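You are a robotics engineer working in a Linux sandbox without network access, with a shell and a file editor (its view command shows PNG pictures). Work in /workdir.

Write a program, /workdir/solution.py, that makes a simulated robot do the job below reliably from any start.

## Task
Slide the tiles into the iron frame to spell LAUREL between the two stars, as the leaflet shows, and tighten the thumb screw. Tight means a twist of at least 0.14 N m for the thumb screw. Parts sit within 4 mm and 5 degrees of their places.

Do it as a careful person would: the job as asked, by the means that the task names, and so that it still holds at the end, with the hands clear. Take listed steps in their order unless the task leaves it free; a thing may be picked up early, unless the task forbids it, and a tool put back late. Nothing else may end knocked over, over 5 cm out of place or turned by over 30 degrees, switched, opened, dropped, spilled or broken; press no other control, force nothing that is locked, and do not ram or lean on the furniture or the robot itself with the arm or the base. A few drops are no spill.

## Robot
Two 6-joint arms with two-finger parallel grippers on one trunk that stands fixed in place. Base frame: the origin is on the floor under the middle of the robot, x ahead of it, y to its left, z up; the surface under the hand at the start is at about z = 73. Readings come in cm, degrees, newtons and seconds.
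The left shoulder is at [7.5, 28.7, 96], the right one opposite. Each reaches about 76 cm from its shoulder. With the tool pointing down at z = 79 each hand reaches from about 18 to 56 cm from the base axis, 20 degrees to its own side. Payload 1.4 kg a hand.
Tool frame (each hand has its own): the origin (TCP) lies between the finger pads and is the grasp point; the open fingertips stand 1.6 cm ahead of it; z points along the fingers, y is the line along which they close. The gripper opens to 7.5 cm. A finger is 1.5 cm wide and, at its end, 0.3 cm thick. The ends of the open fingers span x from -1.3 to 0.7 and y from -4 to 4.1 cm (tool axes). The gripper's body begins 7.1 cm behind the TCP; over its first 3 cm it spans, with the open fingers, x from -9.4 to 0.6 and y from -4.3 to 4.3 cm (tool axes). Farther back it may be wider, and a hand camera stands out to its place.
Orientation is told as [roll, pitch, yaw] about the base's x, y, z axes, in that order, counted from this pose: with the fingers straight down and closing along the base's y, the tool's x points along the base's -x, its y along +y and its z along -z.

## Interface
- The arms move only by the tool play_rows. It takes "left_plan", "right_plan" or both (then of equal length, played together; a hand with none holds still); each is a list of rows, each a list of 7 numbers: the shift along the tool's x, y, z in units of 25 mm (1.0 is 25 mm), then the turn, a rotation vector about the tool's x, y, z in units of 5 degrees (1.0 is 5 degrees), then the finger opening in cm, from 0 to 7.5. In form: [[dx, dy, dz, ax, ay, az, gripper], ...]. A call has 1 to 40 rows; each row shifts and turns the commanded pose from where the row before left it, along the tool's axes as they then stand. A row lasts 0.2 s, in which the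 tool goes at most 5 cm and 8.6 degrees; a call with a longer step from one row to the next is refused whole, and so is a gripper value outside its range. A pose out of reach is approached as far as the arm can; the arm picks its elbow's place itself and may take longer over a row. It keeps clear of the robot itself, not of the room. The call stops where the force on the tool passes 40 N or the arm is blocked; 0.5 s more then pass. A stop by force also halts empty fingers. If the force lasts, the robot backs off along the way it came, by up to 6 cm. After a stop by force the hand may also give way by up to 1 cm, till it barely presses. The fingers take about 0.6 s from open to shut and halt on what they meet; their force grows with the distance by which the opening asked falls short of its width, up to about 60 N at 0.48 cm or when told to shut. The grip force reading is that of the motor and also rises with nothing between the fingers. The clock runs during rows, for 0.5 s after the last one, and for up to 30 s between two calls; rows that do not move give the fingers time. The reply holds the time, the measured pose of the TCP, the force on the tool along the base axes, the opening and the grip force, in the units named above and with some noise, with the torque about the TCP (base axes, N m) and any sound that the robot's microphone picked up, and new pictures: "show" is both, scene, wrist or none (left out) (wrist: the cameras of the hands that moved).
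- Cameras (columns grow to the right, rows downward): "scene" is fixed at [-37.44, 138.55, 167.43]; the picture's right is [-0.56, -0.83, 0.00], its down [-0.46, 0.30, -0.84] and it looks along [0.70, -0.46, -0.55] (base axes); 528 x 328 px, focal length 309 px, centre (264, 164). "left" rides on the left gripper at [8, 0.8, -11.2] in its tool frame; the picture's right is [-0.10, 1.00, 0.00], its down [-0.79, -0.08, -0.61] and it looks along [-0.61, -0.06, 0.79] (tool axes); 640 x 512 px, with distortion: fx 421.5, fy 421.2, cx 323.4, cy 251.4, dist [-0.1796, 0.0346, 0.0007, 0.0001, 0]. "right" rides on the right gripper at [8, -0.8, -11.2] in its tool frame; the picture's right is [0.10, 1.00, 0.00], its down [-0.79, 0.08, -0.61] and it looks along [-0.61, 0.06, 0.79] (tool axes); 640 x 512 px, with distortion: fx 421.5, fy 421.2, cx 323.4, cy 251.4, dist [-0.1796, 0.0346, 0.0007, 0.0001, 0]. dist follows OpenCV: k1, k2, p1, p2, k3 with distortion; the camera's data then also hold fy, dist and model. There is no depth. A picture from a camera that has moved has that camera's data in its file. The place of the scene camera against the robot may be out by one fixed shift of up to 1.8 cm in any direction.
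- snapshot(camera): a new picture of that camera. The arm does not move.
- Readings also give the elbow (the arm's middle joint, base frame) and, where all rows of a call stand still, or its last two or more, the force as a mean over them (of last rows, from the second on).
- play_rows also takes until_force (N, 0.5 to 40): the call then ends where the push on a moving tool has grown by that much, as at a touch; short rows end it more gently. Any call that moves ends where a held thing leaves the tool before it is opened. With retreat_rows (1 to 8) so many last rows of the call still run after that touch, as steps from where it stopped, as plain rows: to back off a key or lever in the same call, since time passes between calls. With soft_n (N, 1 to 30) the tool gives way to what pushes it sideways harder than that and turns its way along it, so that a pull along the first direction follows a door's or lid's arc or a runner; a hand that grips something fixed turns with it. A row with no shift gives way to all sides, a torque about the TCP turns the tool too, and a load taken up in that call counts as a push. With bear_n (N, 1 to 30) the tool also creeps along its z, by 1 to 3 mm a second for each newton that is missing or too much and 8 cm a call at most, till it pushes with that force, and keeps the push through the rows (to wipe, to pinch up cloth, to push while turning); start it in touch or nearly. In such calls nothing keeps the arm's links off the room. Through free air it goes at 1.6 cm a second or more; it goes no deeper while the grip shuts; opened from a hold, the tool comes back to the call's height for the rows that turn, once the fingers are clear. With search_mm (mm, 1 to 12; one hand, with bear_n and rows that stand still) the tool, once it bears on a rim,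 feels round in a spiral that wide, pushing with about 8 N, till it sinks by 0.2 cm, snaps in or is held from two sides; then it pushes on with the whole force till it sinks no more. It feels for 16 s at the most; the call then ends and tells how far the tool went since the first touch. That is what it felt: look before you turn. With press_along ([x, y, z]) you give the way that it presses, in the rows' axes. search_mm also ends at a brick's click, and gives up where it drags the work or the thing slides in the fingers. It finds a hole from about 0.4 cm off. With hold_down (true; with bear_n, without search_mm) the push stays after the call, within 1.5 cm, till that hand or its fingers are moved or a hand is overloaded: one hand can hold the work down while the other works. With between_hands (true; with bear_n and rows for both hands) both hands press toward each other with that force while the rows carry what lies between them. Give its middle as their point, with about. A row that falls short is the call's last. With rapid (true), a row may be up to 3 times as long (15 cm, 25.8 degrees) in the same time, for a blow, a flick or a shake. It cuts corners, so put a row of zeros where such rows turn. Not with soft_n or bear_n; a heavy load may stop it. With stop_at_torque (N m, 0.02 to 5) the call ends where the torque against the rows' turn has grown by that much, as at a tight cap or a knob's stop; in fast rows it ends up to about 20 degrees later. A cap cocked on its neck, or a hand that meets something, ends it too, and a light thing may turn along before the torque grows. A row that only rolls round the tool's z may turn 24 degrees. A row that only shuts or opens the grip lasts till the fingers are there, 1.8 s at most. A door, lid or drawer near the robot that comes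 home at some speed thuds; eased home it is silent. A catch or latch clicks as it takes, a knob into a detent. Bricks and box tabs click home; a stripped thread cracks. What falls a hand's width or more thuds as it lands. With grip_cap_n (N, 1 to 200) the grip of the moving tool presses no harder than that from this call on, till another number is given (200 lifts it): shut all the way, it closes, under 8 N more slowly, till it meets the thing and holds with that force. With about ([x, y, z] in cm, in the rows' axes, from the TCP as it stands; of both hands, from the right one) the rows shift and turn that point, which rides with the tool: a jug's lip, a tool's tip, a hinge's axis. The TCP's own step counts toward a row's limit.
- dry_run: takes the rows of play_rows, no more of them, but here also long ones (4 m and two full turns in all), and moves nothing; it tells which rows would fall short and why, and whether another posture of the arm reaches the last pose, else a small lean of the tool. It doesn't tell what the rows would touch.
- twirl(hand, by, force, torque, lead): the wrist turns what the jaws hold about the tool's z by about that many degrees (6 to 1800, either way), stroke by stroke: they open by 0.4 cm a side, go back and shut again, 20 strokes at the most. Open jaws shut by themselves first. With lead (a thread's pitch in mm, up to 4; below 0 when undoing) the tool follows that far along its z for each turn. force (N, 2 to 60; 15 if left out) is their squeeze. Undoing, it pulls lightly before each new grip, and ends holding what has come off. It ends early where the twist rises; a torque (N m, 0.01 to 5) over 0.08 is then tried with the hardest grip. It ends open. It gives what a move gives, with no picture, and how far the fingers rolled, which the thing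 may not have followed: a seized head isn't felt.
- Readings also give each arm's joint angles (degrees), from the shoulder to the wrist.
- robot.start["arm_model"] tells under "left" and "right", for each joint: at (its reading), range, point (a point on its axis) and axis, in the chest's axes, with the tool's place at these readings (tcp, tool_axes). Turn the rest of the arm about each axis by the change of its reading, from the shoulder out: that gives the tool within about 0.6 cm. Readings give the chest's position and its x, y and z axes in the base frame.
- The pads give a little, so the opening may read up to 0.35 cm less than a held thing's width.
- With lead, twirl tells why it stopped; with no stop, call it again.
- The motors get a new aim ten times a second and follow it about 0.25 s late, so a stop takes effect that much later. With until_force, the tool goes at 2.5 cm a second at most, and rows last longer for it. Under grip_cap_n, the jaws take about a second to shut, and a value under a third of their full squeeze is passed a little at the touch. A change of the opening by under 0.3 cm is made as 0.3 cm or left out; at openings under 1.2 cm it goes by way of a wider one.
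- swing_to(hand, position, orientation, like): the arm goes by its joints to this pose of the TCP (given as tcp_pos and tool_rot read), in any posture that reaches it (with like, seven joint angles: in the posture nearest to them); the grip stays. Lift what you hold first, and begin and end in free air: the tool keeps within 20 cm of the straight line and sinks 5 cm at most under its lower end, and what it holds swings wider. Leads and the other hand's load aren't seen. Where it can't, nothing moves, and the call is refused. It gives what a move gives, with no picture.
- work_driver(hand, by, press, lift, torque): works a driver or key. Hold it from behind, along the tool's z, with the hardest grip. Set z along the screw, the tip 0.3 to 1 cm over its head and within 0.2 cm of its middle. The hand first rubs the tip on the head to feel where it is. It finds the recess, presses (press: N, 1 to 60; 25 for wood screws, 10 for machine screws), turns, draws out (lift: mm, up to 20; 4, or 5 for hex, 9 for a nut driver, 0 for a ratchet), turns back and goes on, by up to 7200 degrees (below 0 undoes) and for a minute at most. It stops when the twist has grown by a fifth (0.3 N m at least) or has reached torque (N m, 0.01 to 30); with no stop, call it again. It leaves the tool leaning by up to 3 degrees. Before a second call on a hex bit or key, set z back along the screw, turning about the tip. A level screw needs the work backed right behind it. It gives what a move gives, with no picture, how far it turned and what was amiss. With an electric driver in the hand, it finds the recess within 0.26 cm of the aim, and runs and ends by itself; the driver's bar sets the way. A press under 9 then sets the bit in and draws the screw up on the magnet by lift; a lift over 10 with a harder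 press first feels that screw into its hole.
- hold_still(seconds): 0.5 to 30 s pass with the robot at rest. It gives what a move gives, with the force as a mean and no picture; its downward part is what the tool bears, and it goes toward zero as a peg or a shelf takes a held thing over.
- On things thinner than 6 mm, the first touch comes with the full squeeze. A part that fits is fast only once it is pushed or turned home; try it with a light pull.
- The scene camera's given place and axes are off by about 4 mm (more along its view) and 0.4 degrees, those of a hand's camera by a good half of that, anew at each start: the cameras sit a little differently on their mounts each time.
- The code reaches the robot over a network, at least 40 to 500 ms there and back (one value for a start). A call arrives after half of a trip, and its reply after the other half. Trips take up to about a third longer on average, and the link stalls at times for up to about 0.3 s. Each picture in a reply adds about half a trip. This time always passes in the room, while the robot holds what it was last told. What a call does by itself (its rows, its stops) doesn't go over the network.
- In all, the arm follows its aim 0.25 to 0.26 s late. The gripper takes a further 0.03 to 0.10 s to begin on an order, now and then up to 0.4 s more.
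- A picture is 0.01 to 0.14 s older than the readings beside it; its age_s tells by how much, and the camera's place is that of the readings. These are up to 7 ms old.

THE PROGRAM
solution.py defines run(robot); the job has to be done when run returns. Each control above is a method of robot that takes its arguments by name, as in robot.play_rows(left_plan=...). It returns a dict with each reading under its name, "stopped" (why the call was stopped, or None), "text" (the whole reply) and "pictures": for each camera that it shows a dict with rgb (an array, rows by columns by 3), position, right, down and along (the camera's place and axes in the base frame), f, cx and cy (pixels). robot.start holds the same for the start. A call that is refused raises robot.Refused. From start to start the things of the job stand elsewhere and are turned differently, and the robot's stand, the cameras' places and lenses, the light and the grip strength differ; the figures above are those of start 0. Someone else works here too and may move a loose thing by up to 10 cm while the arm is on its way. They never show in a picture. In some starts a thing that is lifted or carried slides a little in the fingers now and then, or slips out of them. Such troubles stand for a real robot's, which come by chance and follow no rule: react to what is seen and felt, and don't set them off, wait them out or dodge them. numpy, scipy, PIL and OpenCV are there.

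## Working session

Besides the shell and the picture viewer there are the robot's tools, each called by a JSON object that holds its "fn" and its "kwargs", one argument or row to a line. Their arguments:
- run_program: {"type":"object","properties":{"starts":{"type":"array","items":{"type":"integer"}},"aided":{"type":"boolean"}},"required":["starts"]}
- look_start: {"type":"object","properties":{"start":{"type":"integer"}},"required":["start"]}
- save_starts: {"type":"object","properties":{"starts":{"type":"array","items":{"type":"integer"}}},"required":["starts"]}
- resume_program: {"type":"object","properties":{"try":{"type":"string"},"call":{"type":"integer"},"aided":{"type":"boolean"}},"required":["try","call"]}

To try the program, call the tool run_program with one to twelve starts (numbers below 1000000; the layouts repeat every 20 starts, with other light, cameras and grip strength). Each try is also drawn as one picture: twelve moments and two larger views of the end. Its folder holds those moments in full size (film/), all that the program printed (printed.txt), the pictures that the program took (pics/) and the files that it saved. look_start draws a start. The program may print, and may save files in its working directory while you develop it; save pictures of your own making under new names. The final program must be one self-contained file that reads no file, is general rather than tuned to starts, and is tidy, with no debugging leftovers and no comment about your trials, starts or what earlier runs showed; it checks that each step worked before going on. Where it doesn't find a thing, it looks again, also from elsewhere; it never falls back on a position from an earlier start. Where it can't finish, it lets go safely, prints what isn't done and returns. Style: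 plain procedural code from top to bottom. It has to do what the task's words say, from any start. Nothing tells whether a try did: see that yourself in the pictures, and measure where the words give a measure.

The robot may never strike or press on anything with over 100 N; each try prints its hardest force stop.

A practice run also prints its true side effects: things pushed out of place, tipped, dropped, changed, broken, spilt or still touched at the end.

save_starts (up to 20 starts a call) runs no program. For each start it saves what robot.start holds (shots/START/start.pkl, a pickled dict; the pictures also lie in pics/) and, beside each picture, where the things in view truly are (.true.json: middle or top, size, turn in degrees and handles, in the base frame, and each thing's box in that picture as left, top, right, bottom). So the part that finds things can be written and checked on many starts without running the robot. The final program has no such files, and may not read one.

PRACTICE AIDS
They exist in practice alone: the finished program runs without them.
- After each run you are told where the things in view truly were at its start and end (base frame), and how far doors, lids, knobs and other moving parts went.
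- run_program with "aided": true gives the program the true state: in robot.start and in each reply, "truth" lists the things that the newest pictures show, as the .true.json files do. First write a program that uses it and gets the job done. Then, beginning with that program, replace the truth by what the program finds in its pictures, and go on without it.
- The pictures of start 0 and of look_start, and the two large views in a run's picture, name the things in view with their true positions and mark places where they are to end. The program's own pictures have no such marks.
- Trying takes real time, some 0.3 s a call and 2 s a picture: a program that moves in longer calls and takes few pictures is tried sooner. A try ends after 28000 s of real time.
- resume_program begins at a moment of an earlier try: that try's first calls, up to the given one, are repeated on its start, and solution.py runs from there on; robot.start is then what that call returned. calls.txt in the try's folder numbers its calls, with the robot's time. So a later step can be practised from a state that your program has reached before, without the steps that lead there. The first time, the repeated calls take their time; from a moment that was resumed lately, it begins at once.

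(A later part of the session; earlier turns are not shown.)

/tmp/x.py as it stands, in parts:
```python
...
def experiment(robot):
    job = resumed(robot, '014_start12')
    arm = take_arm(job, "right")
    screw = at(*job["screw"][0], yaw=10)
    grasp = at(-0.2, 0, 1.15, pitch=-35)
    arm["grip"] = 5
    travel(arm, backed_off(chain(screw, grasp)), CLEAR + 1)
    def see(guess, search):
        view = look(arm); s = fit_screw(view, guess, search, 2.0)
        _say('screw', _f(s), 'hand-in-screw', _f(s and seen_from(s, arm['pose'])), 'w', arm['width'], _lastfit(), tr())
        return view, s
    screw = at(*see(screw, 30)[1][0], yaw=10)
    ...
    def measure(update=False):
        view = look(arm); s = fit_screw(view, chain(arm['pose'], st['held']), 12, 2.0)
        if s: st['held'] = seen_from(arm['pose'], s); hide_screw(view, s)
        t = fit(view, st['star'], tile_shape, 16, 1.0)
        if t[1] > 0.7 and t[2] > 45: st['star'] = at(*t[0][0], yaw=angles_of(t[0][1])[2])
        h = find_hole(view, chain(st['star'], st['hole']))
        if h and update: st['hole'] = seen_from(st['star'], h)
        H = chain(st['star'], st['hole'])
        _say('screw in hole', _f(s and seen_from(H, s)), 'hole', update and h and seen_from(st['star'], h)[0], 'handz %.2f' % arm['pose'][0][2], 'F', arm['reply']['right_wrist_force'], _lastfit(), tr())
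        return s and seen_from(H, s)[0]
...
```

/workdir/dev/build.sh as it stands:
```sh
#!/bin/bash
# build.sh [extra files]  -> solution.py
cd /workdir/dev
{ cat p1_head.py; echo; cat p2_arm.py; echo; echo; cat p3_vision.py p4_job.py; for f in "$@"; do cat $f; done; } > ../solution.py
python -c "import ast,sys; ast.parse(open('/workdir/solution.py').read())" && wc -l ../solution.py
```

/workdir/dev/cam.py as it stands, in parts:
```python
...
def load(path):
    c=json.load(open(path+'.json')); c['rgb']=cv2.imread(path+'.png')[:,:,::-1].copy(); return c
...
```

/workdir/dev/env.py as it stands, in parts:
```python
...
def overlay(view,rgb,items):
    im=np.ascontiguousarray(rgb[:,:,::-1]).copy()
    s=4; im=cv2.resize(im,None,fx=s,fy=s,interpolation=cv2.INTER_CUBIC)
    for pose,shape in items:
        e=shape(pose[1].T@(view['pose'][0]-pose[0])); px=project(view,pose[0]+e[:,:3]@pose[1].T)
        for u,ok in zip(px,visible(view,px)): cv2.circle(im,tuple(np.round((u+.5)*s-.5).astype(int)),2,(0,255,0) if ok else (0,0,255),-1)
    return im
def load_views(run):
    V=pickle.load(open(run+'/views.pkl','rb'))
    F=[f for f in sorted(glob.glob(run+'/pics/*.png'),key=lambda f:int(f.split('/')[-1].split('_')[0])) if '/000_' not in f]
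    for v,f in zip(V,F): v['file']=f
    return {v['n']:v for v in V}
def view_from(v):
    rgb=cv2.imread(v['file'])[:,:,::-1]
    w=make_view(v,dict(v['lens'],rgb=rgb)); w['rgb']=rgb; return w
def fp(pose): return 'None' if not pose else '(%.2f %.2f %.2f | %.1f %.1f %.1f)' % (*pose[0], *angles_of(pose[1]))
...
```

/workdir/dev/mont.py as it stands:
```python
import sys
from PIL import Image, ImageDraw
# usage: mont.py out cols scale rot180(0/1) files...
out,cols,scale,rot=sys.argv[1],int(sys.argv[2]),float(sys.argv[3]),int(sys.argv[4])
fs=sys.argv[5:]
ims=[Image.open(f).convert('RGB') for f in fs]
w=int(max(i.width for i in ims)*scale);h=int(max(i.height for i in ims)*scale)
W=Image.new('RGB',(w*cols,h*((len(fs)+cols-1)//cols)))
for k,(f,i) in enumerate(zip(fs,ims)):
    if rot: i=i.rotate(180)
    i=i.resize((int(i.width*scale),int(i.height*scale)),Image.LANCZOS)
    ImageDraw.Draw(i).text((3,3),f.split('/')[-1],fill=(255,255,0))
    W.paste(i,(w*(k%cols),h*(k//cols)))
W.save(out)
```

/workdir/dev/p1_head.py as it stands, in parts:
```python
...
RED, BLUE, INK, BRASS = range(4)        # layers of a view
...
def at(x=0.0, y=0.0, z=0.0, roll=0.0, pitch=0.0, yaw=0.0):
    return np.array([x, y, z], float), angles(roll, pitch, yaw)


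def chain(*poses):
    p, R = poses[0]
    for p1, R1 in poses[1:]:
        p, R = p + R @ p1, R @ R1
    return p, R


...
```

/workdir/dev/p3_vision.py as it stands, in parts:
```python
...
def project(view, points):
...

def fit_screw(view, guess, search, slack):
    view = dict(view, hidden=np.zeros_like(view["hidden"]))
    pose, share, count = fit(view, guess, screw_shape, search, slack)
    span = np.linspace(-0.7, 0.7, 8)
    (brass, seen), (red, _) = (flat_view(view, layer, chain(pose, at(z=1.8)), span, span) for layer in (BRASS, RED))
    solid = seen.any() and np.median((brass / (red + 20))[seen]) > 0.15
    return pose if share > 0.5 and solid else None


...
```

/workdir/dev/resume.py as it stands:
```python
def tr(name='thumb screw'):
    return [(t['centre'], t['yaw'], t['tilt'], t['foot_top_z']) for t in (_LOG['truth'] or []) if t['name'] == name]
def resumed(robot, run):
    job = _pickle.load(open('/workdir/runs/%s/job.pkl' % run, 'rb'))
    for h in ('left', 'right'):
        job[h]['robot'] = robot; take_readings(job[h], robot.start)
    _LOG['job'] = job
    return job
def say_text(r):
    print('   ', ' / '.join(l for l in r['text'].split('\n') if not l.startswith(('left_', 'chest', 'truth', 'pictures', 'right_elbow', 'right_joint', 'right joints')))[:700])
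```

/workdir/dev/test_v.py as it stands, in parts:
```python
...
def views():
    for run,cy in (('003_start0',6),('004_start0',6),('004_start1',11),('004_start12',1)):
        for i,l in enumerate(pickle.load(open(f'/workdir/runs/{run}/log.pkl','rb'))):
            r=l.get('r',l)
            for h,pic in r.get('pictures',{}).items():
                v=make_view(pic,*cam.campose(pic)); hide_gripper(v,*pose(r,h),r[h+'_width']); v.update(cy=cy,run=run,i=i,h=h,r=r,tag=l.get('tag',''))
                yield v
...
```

```bash
cd /workdir && ls runs/016_start12 runs/016_start12/pics runs/019_start12 runs/018_start12; cat runs/016_start12/printed.txt; echo ----; cat runs/017_start12/printed.txt; echo ----; cat runs/018_start12/printed.txt; echo; cat dev/crops.py dev/pics.py
```

```text
runs/016_start12:
calls.pkl
calls.txt
film
film.png
job.pkl
moves.pkl
pics
printed.txt
solution.py
views.pkl

runs/016_start12/pics:
326_right.json
326_right.png
328_right.json
328_right.png
330_right.json
330_right.png
332_right.json
332_right.png
337_right.json
337_right.png
339_right.json
339_right.png
341_right.json
341_right.png
343_right.json
343_right.png
345_right.json
345_right.png
347_right.json
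347_right.png
349_right.json
349_right.png
351_right.json
351_right.png
353_right.json
353_right.png

runs/018_start12:
calls.pkl
calls.txt
film
film.png
job.pkl
moves.pkl
pics
printed.txt
solution.py
views.pkl

runs/019_start12:
calls.pkl
calls.txt
film
film.png
moves.pkl
pics
printed.txt
solution.py
views.pkl
[2 485s] screw (64.92 -24.07 74.86 | 1.6 -0.2 10.0) hand-in-screw (0.28 -0.84 3.05 | -2.2 -35.0 0.7) w 5.0 s:0.65/48 [([64.4, -24.0, 76.1], -90.0, 0, [74.9, 77.3])]
[4 487s] screw (64.43 -23.91 75.02 | -0.3 1.7 10.0) hand-in-screw (0.26 -0.47 0.91 | 0.3 -36.7 -0.4) w 5.0 s:0.85/63 [([64.4, -24.0, 76.1], -90.0, 0, [74.9, 77.3])]
[6 489s] screw (64.43 -23.93 75.17 | -0.5 1.8 10.0) hand-in-screw (-0.38 -0.06 0.63 | 0.6 -36.4 -0.3) w 5.0 s:0.80/59 [([64.4, -24.0, 76.1], -90.0, 0, [74.9, 77.3])]
[8 490s] screw (64.49 -23.97 75.13 | -0.5 1.8 10.0) hand-in-screw (-0.39 -0.07 0.94 | 0.6 -36.3 -0.4) w 5.0 s:0.82/61 [([64.4, -24.0, 76.1], -90.0, 0, [74.9, 77.3])]
[12 495s] screw (64.28 -24.04 77.34 | 0.5 0.9 10.0) hand-in-screw (-0.28 -0.03 1.30 | -0.6 -35.7 0.3) w 2.67 s:0.87/26 [([63.9, -24.1, 78.3], -90.0, 1, [77.1, 79.6])]
[14 500s] screw in hole (-0.10 -0.54 1.79 | 0.1 0.8 39.3) hole in star [-0.06 -2.55 -0.7 ] held [-0.55  0.04 -1.19] handz 78.09 F [0.6, -0.6, 1.0] s:0.90/27 t:0.96/80 [([46.7, -13.7, 78.2], -62.0, 0, [76.9, 79.4])]
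[16 502s] screw in hole None hole in star [-0.06 -2.49 -0.7 ] held [-0.55  0.04 -1.19] handz 77.20 F [-0.1, -0.8, -0.3] s:0.60/27 t:0.62/74 [([46.5, -13.4, 77.3], -62.0, 0, [76.0, 78.5])]
[18 503s] screw in hole (-0.34 -0.38 0.16 | 0.7 1.7 39.8) hole in star [-0.45 -2.07 -0.7 ] held [-0.65  0.07 -1.04] handz 76.39 F [-1.4, -0.1, 1.1] s:0.79/23 t:0.97/60 [([46.6, -13.3, 76.5], -61.0, 1, [75.3, 77.7])]
[20 504s] screw in hole (0.01 -0.16 0.21 | -0.8 0.4 39.6) hole in star [ 0.   -1.77 -0.7 ] held [-0.63  0.03 -1.08] handz 76.47 F [2.3, 0.6, -1.5] s:0.93/26 t:0.88/57 [([46.9, -13.3, 76.5], -62.0, 2, [75.2, 77.7])]
[22 506s] screw in hole (-0.17 -0.14 0.15 | 0.0 0.5 39.9) hole in star [-0.36 -1.92 -0.7 ] held [-0.62  0.03 -1.11] handz 76.41 F [0.8, -0.4, -1.4] s:0.89/25 t:0.84/52 [([46.6, -13.1, 76.4], -61.0, 2, [75.2, 77.7])]
[24 507s] screw in hole (-0.02 -0.00 0.49 | 0.7 0.2 40.1) hole in star [ 0.12 -2.46 -0.7 ] held [-0.73  0.06 -0.92] handz 76.67 F [-0.1, 0.2, -1.5] s:0.93/25 t:0.98/65 [([47.0, -13.0, 76.7], -61.0, 2, [75.4, 77.9])]
[26 510s] screw in hole (-0.04 0.10 -0.15 | 0.5 1.4 40.0) hole in star [-0.54 -1.92 -0.7 ] held [-0.66  0.07 -1.09] handz 76.13 F [-4.4, -2.8, 8.8] s:0.79/23 t:1.00/62 [([46.9, -13.1, 76.2], -61.0, 0, [75.0, 77.4])]
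[28 512s] screw in hole None hole in star [-0.42 -2.01 -0.7 ] held [-0.66  0.07 -1.09] handz 76.09 F [-3.4, -4.0, 10.5] s:0.72/21 t:0.52/61 [([46.9, -13.1, 76.2], -61.0, 0, [75.0, 77.4])]
[28 512s] END
----
[0, 0, 3] 1 err [-0.06  0.07 -0.03] [-0.05  0.08 -0.02] [-0.04  0.08 -0.01] lag [ 0.03 -0.87 -0.53  0.45] [ 0.03 -0.89 -0.45  0.38]
[0, 0, -2] 0.8 err [-0.16 -0.07 -0.23] [-0.18 -0.05 -0.22] [-0.19 -0.05 -0.23] lag [ 0.05  0.57  0.35 -0.46] [ 0.02  0.6   0.31 -0.46]
[0, 0, -0.8] 0.5 err [-0.21 -0.03 -0.12] [-0.22 -0.02 -0.24] [-0.22 -0.02 -0.25] lag [ 0.1   0.78  0.15 -0.44] [ 0.1   0.55  0.21 -0.37]
[0.2, 0, 0] 0.5 err [-0.18 -0.14 -0.24] [-0.18 -0.14 -0.25] [-0.19 -0.14 -0.26] lag [-0.11  0.61  0.11 -0.41] [-0.13  0.55  0.18 -0.53]
[0, 0.2, 0] 0.5 err [-0.09 -0.07 -0.05] [-0.09 -0.07 -0.05] [-0.09 -0.07 -0.04] lag [ 0.14 -0.88  0.29 -0.65] [ 0.14 -0.87  0.3  -0.67]
[-0.2, 0, 0] 0.5 err [-0.03 -0.07  0.04] [-0.03 -0.07  0.04] [-0.03 -0.07  0.05] lag [ 0.   -0.66 -0.02 -0.25] [ 0.   -0.64 -0.01 -0.27]
[0, -0.2, 0] 0.5 err [-0.08 -0.05 -0.03] [-0.08 -0.05 -0.02] [-0.07 -0.05 -0.02] lag [-0.17 -0.82 -0.11  0.1 ] [-0.17 -0.82 -0.08  0.07]
[0, 0, 1] 0.5 err [ 0.15 -0.01  0.22] [0.12 0.07 0.27] [0.12 0.07 0.27] lag [-0.04 -0.64 -0.25  0.18] [-0.14 -0.54 -0.3   0.24]
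[0.1, 0.1, -1] 0.5 err [0.14 0.06 0.06] [0.14 0.06 0.06] [0.13 0.06 0.05] lag [-0.05  0.72 -0.05 -0.08] [-0.06  0.72 -0.08 -0.05]
[0, 0, 3] 0.3 err [-0.05 -0.02 -0.16] [-0.05 -0.01 -0.16] [-0.04 -0.01 -0.15] lag [-0.09 -0.82 -0.75  0.7 ] [-0.1  -0.84 -0.71  0.67]
[0, 0, -3] 0.3 err [ 0.04 -0.08 -0.05] [ 0.03 -0.08 -0.06] [ 0.02 -0.08 -0.07] lag [-0.14  0.64  0.26 -0.35] [-0.15  0.59  0.34 -0.46]
[0, 0, 3] 1 err [-0.08  0.08 -0.15] [-0.08  0.07 -0.17] [-0.07  0.07 -0.16] lag [-0.07 -0.69 -1.01  0.8 ] [-0.06 -0.72 -0.99  0.8 ]
[0, 0, -2] 0.8 err [-0.06  0.15 -0.15] [-0.06  0.15 -0.15] [-0.07  0.15 -0.16] lag [ 0.03  0.7   0.1  -0.2 ] [ 0.03  0.72  0.04 -0.16]
[0, 0, -0.8] 0.5 err [ 0.04 -0.04 -0.01] [ 0.04 -0.04 -0.02] [ 0.03 -0.04 -0.03] lag [ 0.05  0.68  0.36 -0.35] [ 0.05  0.69  0.29 -0.3 ]
[0.2, 0, 0] 0.5 err [-0.02  0.01 -0.07] [-0.02  0.02 -0.06] [-0.01  0.02 -0.06] lag [-0.02  0.45 -0.08 -0.05] [-0.03  0.42 -0.02 -0.09]
[0, 0.2, 0] 0.5 err [0.02 0.03 0.  ] [0.02 0.04 0.  ] [0.02 0.04 0.  ] lag [ 0.16 -0.74  0.15 -0.15] [ 0.15 -0.74  0.15 -0.15]
[-0.2, 0, 0] 0.5 err [-0.1   0.05 -0.17] [-0.14  0.04 -0.14] [-0.15  0.04 -0.13] lag [ 0.13 -0.85  0.05 -0.22] [ 0.13 -0.69 -0.16 -0.18]
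[0, -0.2, 0] 0.5 err [-0.05 -0.08 -0.1 ] [-0.05 -0.09 -0.1 ] [-0.06 -0.09 -0.1 ] lag [-0.14 -0.88  0.2  -0.4 ] [-0.13 -0.85  0.14 -0.37]
[0, 0, 1] 0.5 err [ 0.03  0.02 -0.22] [ 0.04  0.02 -0.2 ] [ 0.05  0.02 -0.19] lag [-0.05 -1.22 -0.12  0.21] [-0.05 -1.25  0.01  0.11]
[0.1, 0.1, -1] 0.5 err [0.13 0.09 0.23] [0.13 0.09 0.22] [0.12 0.09 0.21] lag [ 0.12  0.48  1.09 -1.01] [ 0.11  0.49  1.02 -0.96]
[0, 0, 3] 0.3 err [ 0.05 -0.12 -0.15] [ 0.05 -0.12 -0.14] [ 0.05 -0.12 -0.13] lag [ 0.11 -1.05 -0.46  0.53] [ 0.11 -0.94 -0.66  0.72]
[0, 0, -3] 0.3 err [0.16 0.09 0.28] [0.16 0.08 0.28] [0.15 0.08 0.27] lag [-0.09  0.76  0.42 -0.42] [-0.08  0.7   0.56 -0.6 ]
[70 95s] END
----
[2 514s] eased screw in hole (0.68 0.40 0.30 | -1.5 -2.6 40.4) hand in hole (0.60 0.34 1.52 | -2.1 -39.8 41.7) F [2.4, 0.8, 0.5] [0.0, -0.03, -0.02] w 2.67 s:0.85/63 [([47.6, -12.7, 76.5], -60.0, 5, [75.2, 77.9])]
[4 521s] turned screw in hole (0.27 0.03 0.57 | 0.4 -1.0 -59.9) hand in hole (0.25 -0.00 1.73 | -1.0 -39.1 -59.3) F [-1.5, -1.5, 2.8] [-0.04, -0.03, 0.01] w 2.67 s:0.82/61 [([47.1, -12.9, 76.4], -160.0, 3, [75.1, 77.7])]
[6 523s] pulled screw in hole (0.23 0.06 0.69 | 0.2 -0.4 -60.0) hand in hole (0.21 0.04 1.87 | -0.9 -38.9 -59.5) F [2.2, 0.0, 1.0] [-0.03, -0.02, 0.02] w 2.67 s:0.78/58 [([47.1, -12.9, 76.4], -160.0, 3, [75.1, 77.7])]
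[9 526s] open screw in hole None hand in hole (0.27 0.32 1.64 | -0.5 -38.2 -59.8) F [-0.2, -1.1, 1.0] [0.0, 0.02, 0.01] w 4.16 s:0.45/33 [([47.1, -14.4, 76.5], 178.0, 90, [74.6, 78.4])]
[12 532s] top screw in hole None hand in hole (-0.42 0.29 2.86 | 0.4 -0.1 -20.3) F [1.5, 0.0, 7.2] [-0.29, 0.03, -0.02] w 4.19 s:0.12/9 [([47.1, -14.4, 76.5], 178.0, 90, [74.6, 78.4])]
[13 537s] REPLY twirl the jaws are shut, and hold nothing fingers rolled: 0.0 / strokes: 0
    t: 536.7 / right_tcp_pos: [47.17, -12.17, 79.0] / right_tool_rot: [2.6, 0.2, -21.8] / right_wrist_force: [-1.4, -0.8, 0.3] / right_mean force: [-1.52, -0.34, 0.79] / right_torque: [0.03, -0.03, 0.02] / right_width: 0.0 / right_grip_force: 0.1 / fingers rolled: 0.0 / strokes: 0 / stopped: the jaws are shut, and hold nothing
[15 538s] twirled screw in hole None hand in hole (-0.29 0.53 2.43 | 1.0 -0.2 -19.9) F [-1.7, -1.1, -0.3] [0.03, 0.02, -0.01] w 0.0 s:0.12/9 [([47.5, -13.6, 76.1], -175.0, 54, [74.1, 78.1])]
[16 540s] REPLY twirl the jaws are shut, and hold nothing fingers rolled: 0.0 / strokes: 0
    t: 539.9 / right_tcp_pos: [47.17, -12.13, 79.01] / right_tool_rot: [2.7, 0.2, -21.8] / right_wrist_force: [-0.5, -0.4, -0.3] / right_mean force: [-0.53, -0.22, 0.01] / right_torque: [-0.01, 0.0, 0.02] / right_width: 0.0 / right_grip_force: 0.1 / fingers rolled: 0.0 / strokes: 0 / stopped: the jaws are shut, and hold nothing
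[18 541s] twirled screw in hole None hand in hole (-0.28 0.53 2.45 | 1.0 -0.2 -19.9) F [0.7, -1.0, -0.2] [0.03, 0.01, 0.02] w 0.0 s:0.14/10 [([47.5, -13.6, 76.1], -175.0, 54, [74.1, 78.1])]
[18 541s] END

import sys
exec(open('/workdir/dev/env.py').read())
V=load_views('/workdir/runs/'+sys.argv[1]); ims=[]
for n in map(int,sys.argv[2:]):
    v=V[n]; w=view_from(v)
    im=small(w,[(f[4][0],globals()[f[0]]) for f in v['fits'] if f[0]=='screw_shape'][-1:],1)
    ims.append(cv2.resize(im[190:420,170:430],None,fx=1.4,fy=1.4,interpolation=cv2.INTER_CUBIC)); cv2.putText(ims[-1],str(n),(5,20),0,0.7,(0,255,255),2)
while len(ims)%4 and len(ims)>4: ims.append(ims[0]*0)
cv2.imwrite('/tmp/m.png',np.vstack([np.hstack(ims[i:i+4]) for i in range(0,len(ims),4)]))
import sys,pickle,glob,subprocess
# pics.py run cols scale call...   (montage of the looks at these call numbers)
run=sys.argv[1]; V=pickle.load(open(run+'/views.pkl','rb'))
F=[f for f in sorted(glob.glob(run+'/pics/*.png'),key=lambda f:int(f.split('/')[-1].split('_')[0])) if '/000_' not in f]
by={v['n']:f for v,f in zip(V,F)}
subprocess.run(['python','/workdir/dev/mont.py','/tmp/m.png',sys.argv[2],sys.argv[3],'1']+[by[int(n)] for n in sys.argv[4:]])
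```

View /workdir/start0/pics/000_scene.png

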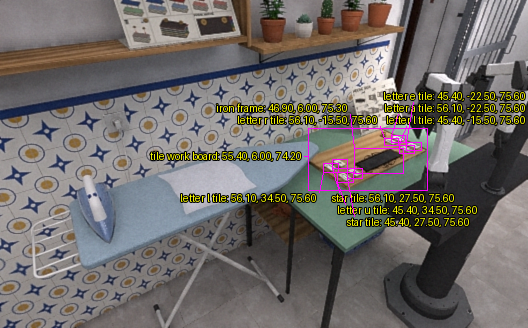

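```bash
cd /workdir && python dev/pics.py runs/016_start12 3 0.7 2 8 14 16 24 28 && ls pics; cat runs/019_start12/printed.txt; cat runs/016_start12/calls.txt | tail -30
```

```text
[2 485s] screw None hand-in-screw None w 5.0 s:0.46/34 [([64.4, -24.0, 76.1], -90.0, 0, [74.9, 77.3])]
EXCEPTION Traceback (most recent call last):
  File "solution.py", line 1056, in run
    (globals().get('experiment') or _run)(_Proxy(robot))
    ~~~~~~~~~~~~~~~~~~~~~~~~~~~~~~~~~~~~~^^^^^^^^^^^^^^^
  File "solution.py", line 1090, in experiment
    screw = at(*see(screw, 30)[1][0], yaw=10)
                ~~~~~~~~~~~~~~~~~^^^
TypeError: 'NoneType' object is not subscriptable

[2 485s] END
280 478.5 s play_rows
281 480.5 s play_rows
282 484.9 s play_rows
283 485.0 s snapshot
284 487.4 s play_rows
285 487.5 s snapshot
286 488.8 s play_rows
287 488.9 s snapshot
288 490.0 s play_rows
289 490.1 s snapshot
290 491.3 s play_rows
291 493.3 s play_rows
292 495.1 s play_rows
293 495.2 s snapshot
294 500.2 s play_rows
295 500.3 s snapshot
296 501.6 s play_rows
297 501.7 s snapshot
298 503.1 s play_rows
299 503.2 s snapshot
300 504.5 s play_rows
301 504.6 s snapshot
302 505.8 s play_rows
303 505.9 s snapshot
304 507.0 s play_rows
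305 507.1 s snapshot
306 509.7 s play_rows
307 509.8 s snapshot
308 512.1 s play_rows
309 512.2 s snapshot
```

View /tmp/m.png

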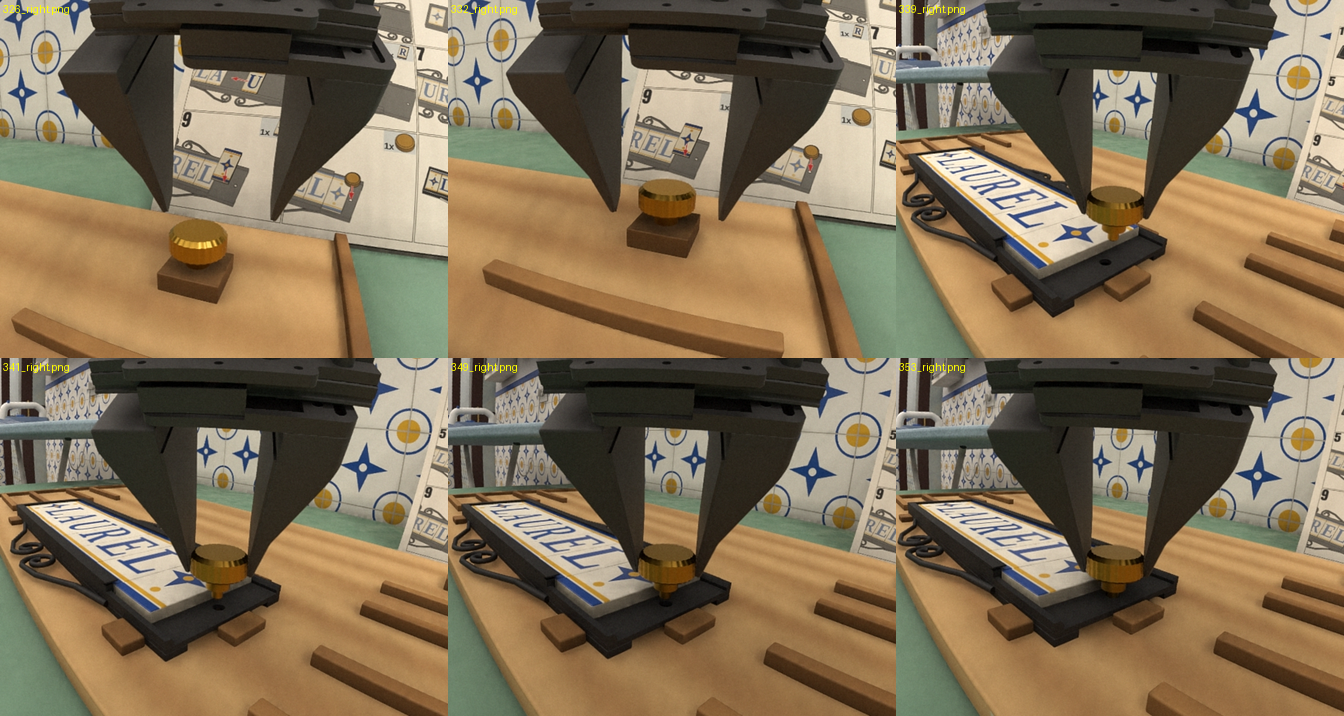

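```bash
cd /workdir/dev && python - <<'E'
s=open('p3_vision.py').read()
s=s.replace('''def fit_screw(view, guess, search, slack):
    view = dict(view, hidden=np.zeros_like(view["hidden"]))
''','''def fit_screw(view, guess, search, slack, held=False):
    """The screw near the guess, or None. Between shut fingers its rim shows against them."""
    if held:
        view = dict(view, hidden=np.zeros_like(view["hidden"]))
''')
open('p3_vision.py','w').write(s)
s=open('/tmp/x.py').read()
s=s.replace("s = fit_screw(view, guess, search, 2.0)","s = fit_screw(view, guess, search, 2.0, arm['width'] < 3)")
s=s.replace("chain(arm['pose'], st['held']), 12, 2.0)","chain(arm['pose'], st['held']), 12, 2.0, True)")
open('/tmp/x.py','w').write(s)
E
./build.sh tail.py resume.py /tmp/x.py
```

```text
1130 ../solution.py
```

{"fn": "resume_program", "kwargs": {
  "try": "014_start12",
  "call": 281,
  "aided": true
}}

```text
start 12: the program ran to its end; ended at 485 s after 2 calls; force stops 0; side effects: none; picture: runs/020_start12/film.png
truly, at the start (base frame, cm): star tile middle [56.1, 22.5, 75.6], turned -88.0 degrees; letter l tile middle [45.4, -20.5, 75.6], turned -93.0 degrees; letter a tile middle [56.1, -27.5, 75.6], turned -89.0 degrees; letter u tile middle [45.4, 29.5, 75.6], turned 88.0 degrees; letter r tile middle [56.1, -20.5, 75.6], turned -92.0 degrees; letter e tile middle [45.4, -27.5, 75.6], turned -87.0 degrees; letter l tile middle [56.1, 29.5, 75.6], turned 91.0 degrees; star tile middle [45.4, 22.5, 75.6], turned -91.0 degrees; thumb screw middle [64.4, -24.0, 76.1], turned -90.0 degrees
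truly, at the end (base frame, cm): star tile middle [47.0, -10.6, 75.5], turned -90.0 degrees; letter l tile middle [47.0, 10.4, 75.5], turned -90.0 degrees; letter a tile middle [46.9, 6.9, 75.5], turned -90.0 degrees; letter u tile middle [47.0, 3.4, 75.5], turned -90.0 degrees; letter r tile middle [47.0, -0.1, 75.5], turned -90.0 degrees; letter e tile middle [47.0, -3.6, 75.5], turned -90.0 degrees; letter l tile middle [47.0, -7.1, 75.5], turned -90.0 degrees; star tile middle [46.9, 13.9, 75.5], turned -90.0 degrees; thumb screw middle [64.4, -24.0, 76.1], turned -90.0 degrees; house sign leaflet middle [82.9, -37.5, 86.3], turned -90.0 degrees; tile work board middle [55.4, 1.0, 74.2], turned -90.0 degrees; iron frame middle [46.9, 1.0, 75.3], turned -90.0 degrees
[2 485s] screw None hand-in-screw None w 5.0 s:0.46/34 [([64.4, -24.0, 76.1], -90.0, 0, [74.9, 77.3])]
EXCEPTION Traceback (most recent call last):
  File "solution.py", line 1058, in run
    (globals().get('experiment') or _run)(_Proxy(robot))
    ~~~~~~~~~~~~~~~~~~~~~~~~~~~~~~~~~~~~~^^^^^^^^^^^^^^^
  File "solution.py", line 1092, in experiment
    screw = at(*see(screw, 30)[1][0], yaw=10)
                ~~~~~~~~~~~~~~~~~^^^
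TypeError: 'NoneType' object is not subscriptable

[2 485s] END
```

```bash
cd /workdir/dev && cat > /tmp/a.py <<'E'
exec(open('/workdir/dev/env.py').read())
ims=[]
for run,n in (('020_start12',2),('016_start12',2)):
    V=load_views('/workdir/runs/'+run); v=V[n]; w=view_from(v)
    f=v['fits'][-1]; print(run, fp(f[1]), fp(f[4][0]), f[4][1:], fp(v['pose']))
    im=overlay(w,w['rgb'],[(f[4][0],screw_shape)])
    u=project(w,f[4][0][0]+[0,0,1.5])[0]*4
    ims.append(im[int(u[1])-300:int(u[1])+300,int(u[0])-300:int(u[0])+300][::-1,::-1])
    b=w['layers'][BRASS]; u=(u/4).astype(int)
    ims.append(cv2.cvtColor(cv2.resize(np.clip(b[u[1]-75:u[1]+75,u[0]-75:u[0]+75]*2+100,0,255).astype(np.uint8),(600,600))[::-1,::-1],cv2.COLOR_GRAY2BGR))
cv2.imwrite('/tmp/m.png',np.vstack([np.hstack(ims[:2]),np.hstack(ims[2:])]))
E
python /tmp/a.py
```

```text
020_start12 (67.47 -24.29 73.75 | 0.0 0.0 10.0) (65.60 -23.98 74.52 | 0.3 -1.1 10.0) (np.float64(0.4594594594594595), np.int64(34)) (65.26 -24.97 77.77 | -0.5 -35.1 10.1)
016_start12 (67.47 -24.29 73.75 | 0.0 0.0 10.0) (64.92 -24.07 74.86 | 1.6 -0.2 10.0) (np.float64(0.6486486486486487), np.int64(48)) (65.35 -24.94 77.90 | -0.2 -35.2 9.6)
```

View /tmp/m.png

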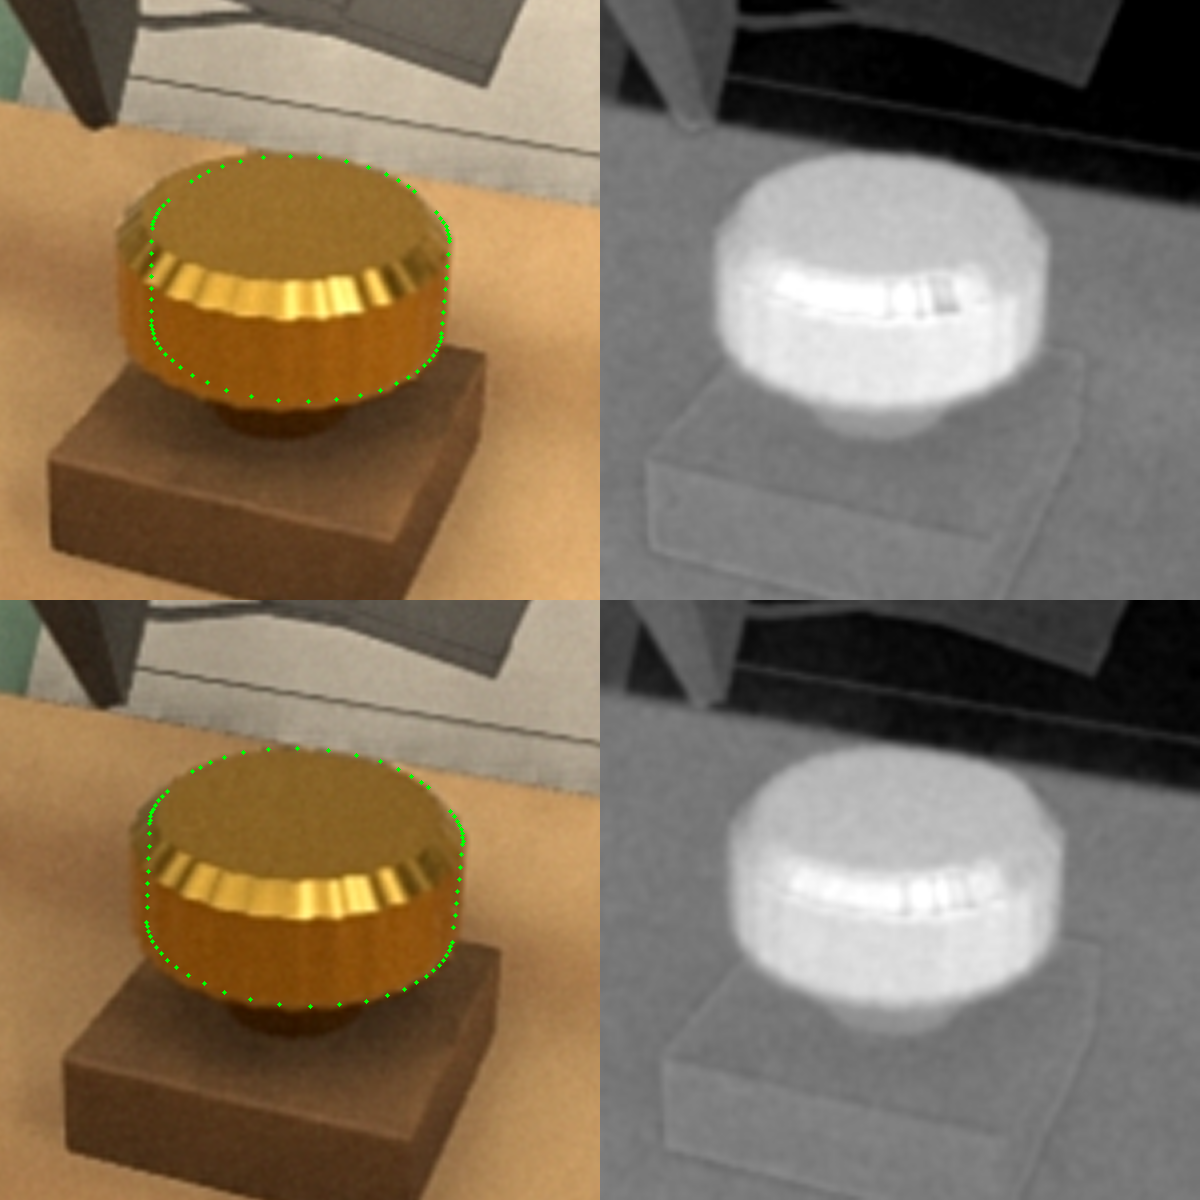

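```bash
cd /workdir/dev && python - <<'E'
s=open('/tmp/x.py').read()
s=s.replace('screw = at(*job["screw"][0], yaw=10)','screw = at(64.4, -24, 74.9, yaw=10)')
open('/tmp/x.py','w').write(s)
E
./build.sh tail.py resume.py /tmp/x.py
```

```text
1130 ../solution.py
```

{"fn": "resume_program", "kwargs": {
  "try": "014_start12",
  "call": 281,
  "aided": true
}}

```text
start 12: the program ran to its end; ended at 610 s after 63 calls; force stops 0; side effects: sign screw is still touched; picture: runs/021_start12/film.png
truly, at the start (base frame, cm): star tile middle [56.1, 22.5, 75.6], turned -88.0 degrees; letter l tile middle [45.4, -20.5, 75.6], turned -93.0 degrees; letter a tile middle [56.1, -27.5, 75.6], turned -89.0 degrees; letter u tile middle [45.4, 29.5, 75.6], turned 88.0 degrees; letter r tile middle [56.1, -20.5, 75.6], turned -92.0 degrees; letter e tile middle [45.4, -27.5, 75.6], turned -87.0 degrees; letter l tile middle [56.1, 29.5, 75.6], turned 91.0 degrees; star tile middle [45.4, 22.5, 75.6], turned -91.0 degrees; thumb screw middle [64.4, -24.0, 76.1], turned -90.0 degrees
truly, at the end (base frame, cm): star tile middle [46.8, -10.6, 75.5], turned -90.0 degrees; letter l tile middle [46.9, 10.4, 75.5], turned -90.0 degrees; letter a tile middle [46.9, 6.9, 75.5], turned -90.0 degrees; letter u tile middle [46.9, 3.4, 75.5], turned -90.0 degrees; letter r tile middle [46.9, -0.1, 75.5], turned -90.0 degrees; letter e tile middle [46.8, -3.6, 75.5], turned -90.0 degrees; letter l tile middle [46.8, -7.1, 75.5], turned -90.0 degrees; star tile middle [46.9, 13.9, 75.5], turned -90.0 degrees; thumb screw middle [46.8, -13.6, 77.1], turned -61.0 degrees; iron frame middle [46.9, 1.0, 75.3], turned -90.0 degrees; tile work board middle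 [55.4, 1.0, 74.2], turned -90.0 degrees; house sign leaflet middle [82.9, -37.5, 86.3], turned -90.0 degrees
'right_wrist_force: [-0.5, 0.2, 3.4]', 'right_mean force: [-0.75, -0.59, 4.08]', 'right_grip_force: 51.0', 'the right tool went since the first touch: [0.03, 0.01, -0.02]']
[35 550s] screw in hole (0.47 0.11 0.16 | 0.2 -2.3 41.8) hole False handz 76.43 F [-0.5, -0.1, 1.1] s:0.84/62 t:0.92/59 [([47.4, -13.0, 76.4], -59.0, 5, [75.1, 77.8])]
OFFSET (0, -0.15)
[39 555s] screw in hole (0.21 -0.35 0.15 | 0.0 0.6 40.2) hole False handz 76.40 F [-1.0, -0.5, 2.0] s:0.80/59 t:0.87/59 [([47.2, -13.5, 76.4], -61.0, 2, [75.1, 77.7])]
   took 1.8 ['right_wrist_force: [-0.9, -0.4, 2.5]', 'right_mean force: [-0.75, -0.74, 3.15]', 'right_grip_force: 51.4']
[42 557s] screw in hole (0.21 -0.36 0.15 | 0.1 0.4 40.2) hole False handz 76.45 F [0.9, 0.0, -0.3] s:0.70/52 t:0.96/65 [([47.2, -13.4, 76.4], -61.0, 2, [75.1, 77.7])]
   took 18.1 ['right_wrist_force: [1.2, -0.7, 3.2]', 'right_mean force: [-0.66, -0.67, 4.09]', 'right_grip_force: 51.4', 'the right tool went since the first touch: [-0.06, 0.51, -0.02]']
[45 576s] screw in hole (0.46 0.16 0.14 | -2.5 -1.7 40.1) hole False handz 76.42 F [-0.9, -0.2, 2.8] s:0.77/57 t:0.98/62 [([47.3, -12.9, 76.4], -61.0, 5, [75.1, 77.8])]
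OFFSET (-0.15, 0)
[49 580s] screw in hole (0.07 0.06 -0.12 | 0.1 2.2 40.0) hole False handz 76.27 F [-0.3, 0.1, 2.2] s:0.82/61 t:0.93/64 [([46.9, -13.1, 76.2], -61.0, 0, [75.0, 77.4])]
   took 1.8 ['right_wrist_force: [-0.8, -0.5, 3.0]', 'right_mean force: [-1.55, -0.75, 2.68]', 'right_grip_force: 50.8']
[52 583s] screw in hole (0.06 0.05 -0.12 | -0.0 2.9 40.1) hole False handz 76.31 F [-1.1, -0.3, 0.3] s:0.85/63 t:0.97/67 [([46.9, -13.1, 76.2], -61.0, 0, [75.0, 77.4])]
OFFSET (0.1, -0.3)
[56 588s] screw in hole (0.15 -0.46 0.11 | -0.7 -0.1 40.1) hole False handz 76.42 F [-0.8, -0.9, 0.9] s:0.76/56 t:0.97/62 [([46.9, -13.6, 76.4], -61.0, 3, [75.1, 77.7])]
   took 1.9 ['right_wrist_force: [-0.3, -0.8, 2.7]', 'right_mean force: [-1.19, -0.39, 2.51]', 'right_grip_force: 50.5']
[59 590s] screw in hole (0.18 -0.43 0.10 | -0.9 -0.5 40.1) hole False handz 76.46 F [-0.4, -0.5, 0.6] s:0.80/59 t:0.95/61 [([46.9, -13.6, 76.4], -61.0, 3, [75.1, 77.7])]
   took 17.6 ['right_wrist_force: [-0.5, -0.3, 4.4]', 'right_mean force: [-0.24, -0.34, 4.25]', 'right_grip_force: 51.2', 'the right tool went since the first touch: [-0.15, -0.01, -0.02]']
[62 609s] screw in hole (0.18 -0.38 0.11 | -1.0 -2.3 39.5) hole False handz 76.44 F [-1.6, 0.2, 0.5] s:0.69/51 t:0.98/63 [([46.9, -13.5, 76.4], -61.0, 4, [75.1, 77.8])]
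[63 610s] END
```

```bash
cd /workdir && cat runs/021_start12/printed.txt; python dev/crops.py 021_start12 $(python - <<'E'
import pickle
V=pickle.load(open('/workdir/runs/021_start12/views.pkl','rb'))
print(' '.join(str(v['n']) for v in V[-16:]))
E
)
```

```text
[2 484s] screw (64.38 -24.32 75.14 | -0.1 2.5 10.0) hand-in-screw (-2.40 0.07 3.74 | 0.0 -37.6 -0.5) w 5.0 s:0.89/66 [([64.4, -24.0, 76.1], -90.0, 0, [74.9, 77.3])]
[4 487s] screw (64.35 -24.04 75.03 | 0.1 2.2 10.0) hand-in-screw (-0.36 -0.33 1.25 | -0.2 -37.2 0.1) w 5.0 s:0.81/60 [([64.4, -24.0, 76.1], -90.0, 0, [74.9, 77.3])]
[6 488s] screw (64.40 -23.90 75.04 | -0.2 2.0 10.0) hand-in-screw (-0.11 -0.33 1.29 | 0.1 -37.5 -0.5) w 5.0 s:0.80/59 [([64.4, -24.0, 76.1], -90.0, 0, [74.9, 77.3])]
[8 490s] screw (64.40 -23.91 75.07 | -0.5 2.1 10.0) hand-in-screw (-0.10 -0.25 1.27 | 0.6 -37.6 -0.4) w 5.0 s:0.81/60 [([64.4, -24.0, 76.1], -90.0, 0, [74.9, 77.3])]
[12 494s] screw (64.07 -24.08 77.31 | 0.4 2.2 9.9) hand-in-screw (-0.35 -0.03 1.27 | -0.0 -36.0 0.0) w 2.67 s:0.92/68 [([63.9, -24.0, 78.2], -90.0, 2, [77.0, 79.5])]
[14 499s] screw in hole (-0.25 -0.50 1.63 | 0.4 1.4 39.6) hole [-0.06 -2.55 -0.7 ] handz 77.90 F [-0.7, -1.0, 0.6] s:0.85/63 t:0.96/72 [([46.7, -13.6, 77.9], -62.0, 1, [76.7, 79.2])]
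[16 500s] screw in hole (-0.18 -0.27 0.91 | 0.3 0.4 39.7) hole [-0.06 -2.55 -0.7 ] handz 77.19 F [0.0, -0.7, -0.2] s:0.89/66 t:0.93/64 [([46.7, -13.4, 77.2], -62.0, 1, [76.0, 78.5])]
OFFSET (0, 0)
[19 503s] screw in hole (0.18 0.23 0.21 | -0.1 -6.4 39.9) hole False handz 76.44 F [0.3, -0.5, 2.1] s:0.68/50 t:0.97/62 [([47.1, -13.0, 76.5], -61.0, 13, [74.9, 78.0])]
   took 1.8 ['right_wrist_force: [-0.7, -0.3, 2.8]', 'right_mean force: [-0.39, -0.85, 2.8]', 'right_grip_force: 51.5']
[22 506s] screw in hole (0.30 0.35 0.18 | 0.1 -9.3 40.0) hole False handz 76.48 F [0.7, 0.1, 0.5] s:0.77/57 t:0.94/60 [([47.1, -13.0, 76.5], -61.0, 13, [74.9, 78.0])]
   took 17.6 ['right_wrist_force: [0.0, -0.9, 4.7]', 'right_mean force: [-1.32, -1.71, 4.5]', 'right_grip_force: 50.3', 'the right tool went since the first touch: [0.1, -0.01, -0.08]']
[25 524s] screw in hole (0.59 0.31 0.10 | -1.4 -11.8 39.3) hole False handz 76.41 F [-0.4, -0.8, 2.1] s:0.70/52 t:0.94/61 [([47.3, -13.0, 76.4], -62.0, 14, [74.9, 78.0])]
OFFSET (0.15, 0)
[29 529s] screw in hole (0.23 -0.05 0.11 | -0.1 0.6 40.0) hole False handz 76.39 F [-0.8, -1.1, 1.5] s:0.81/60 t:0.94/62 [([47.1, -13.2, 76.4], -61.0, 2, [75.1, 77.7])]
   took 1.9 ['right_wrist_force: [-1.0, -1.3, 2.9]', 'right_mean force: [-1.34, -1.04, 2.76]', 'right_grip_force: 51.6']
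[32 531s] screw in hole (0.20 -0.09 0.13 | -0.5 0.8 40.0) hole False handz 76.47 F [0.6, 0.2, 0.3] s:0.82/61 t:1.00/66 [([47.1, -13.2, 76.4], -61.0, 2, [75.1, 77.7])]
   took 18.2 ['right_wrist_force: [-0.5, 0.2, 3.4]', 'right_mean force: [-0.75, -0.59, 4.08]', 'right_grip_force: 51.0', 'the right tool went since the first touch: [0.03, 0.01, -0.02]']
[35 550s] screw in hole (0.47 0.11 0.16 | 0.2 -2.3 41.8) hole False handz 76.43 F [-0.5, -0.1, 1.1] s:0.84/62 t:0.92/59 [([47.4, -13.0, 76.4], -59.0, 5, [75.1, 77.8])]
OFFSET (0, -0.15)
[39 555s] screw in hole (0.21 -0.35 0.15 | 0.0 0.6 40.2) hole False handz 76.40 F [-1.0, -0.5, 2.0] s:0.80/59 t:0.87/59 [([47.2, -13.5, 76.4], -61.0, 2, [75.1, 77.7])]
   took 1.8 ['right_wrist_force: [-0.9, -0.4, 2.5]', 'right_mean force: [-0.75, -0.74, 3.15]', 'right_grip_force: 51.4']
[42 557s] screw in hole (0.21 -0.36 0.15 | 0.1 0.4 40.2) hole False handz 76.45 F [0.9, 0.0, -0.3] s:0.70/52 t:0.96/65 [([47.2, -13.4, 76.4], -61.0, 2, [75.1, 77.7])]
   took 18.1 ['right_wrist_force: [1.2, -0.7, 3.2]', 'right_mean force: [-0.66, -0.67, 4.09]', 'right_grip_force: 51.4', 'the right tool went since the first touch: [-0.06, 0.51, -0.02]']
[45 576s] screw in hole (0.46 0.16 0.14 | -2.5 -1.7 40.1) hole False handz 76.42 F [-0.9, -0.2, 2.8] s:0.77/57 t:0.98/62 [([47.3, -12.9, 76.4], -61.0, 5, [75.1, 77.8])]
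OFFSET (-0.15, 0)
[49 580s] screw in hole (0.07 0.06 -0.12 | 0.1 2.2 40.0) hole False handz 76.27 F [-0.3, 0.1, 2.2] s:0.82/61 t:0.93/64 [([46.9, -13.1, 76.2], -61.0, 0, [75.0, 77.4])]
   took 1.8 ['right_wrist_force: [-0.8, -0.5, 3.0]', 'right_mean force: [-1.55, -0.75, 2.68]', 'right_grip_force: 50.8']
[52 583s] screw in hole (0.06 0.05 -0.12 | -0.0 2.9 40.1) hole False handz 76.31 F [-1.1, -0.3, 0.3] s:0.85/63 t:0.97/67 [([46.9, -13.1, 76.2], -61.0, 0, [75.0, 77.4])]
OFFSET (0.1, -0.3)
[56 588s] screw in hole (0.15 -0.46 0.11 | -0.7 -0.1 40.1) hole False handz 76.42 F [-0.8, -0.9, 0.9] s:0.76/56 t:0.97/62 [([46.9, -13.6, 76.4], -61.0, 3, [75.1, 77.7])]
   took 1.9 ['right_wrist_force: [-0.3, -0.8, 2.7]', 'right_mean force: [-1.19, -0.39, 2.51]', 'right_grip_force: 50.5']
[59 590s] screw in hole (0.18 -0.43 0.10 | -0.9 -0.5 40.1) hole False handz 76.46 F [-0.4, -0.5, 0.6] s:0.80/59 t:0.95/61 [([46.9, -13.6, 76.4], -61.0, 3, [75.1, 77.7])]
   took 17.6 ['right_wrist_force: [-0.5, -0.3, 4.4]', 'right_mean force: [-0.24, -0.34, 4.25]', 'right_grip_force: 51.2', 'the right tool went since the first touch: [-0.15, -0.01, -0.02]']
[62 609s] screw in hole (0.18 -0.38 0.11 | -1.0 -2.3 39.5) hole False handz 76.44 F [-1.6, 0.2, 0.5] s:0.69/51 t:0.98/63 [([46.9, -13.5, 76.4], -61.0, 4, [75.1, 77.8])]
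[63 610s] END
```

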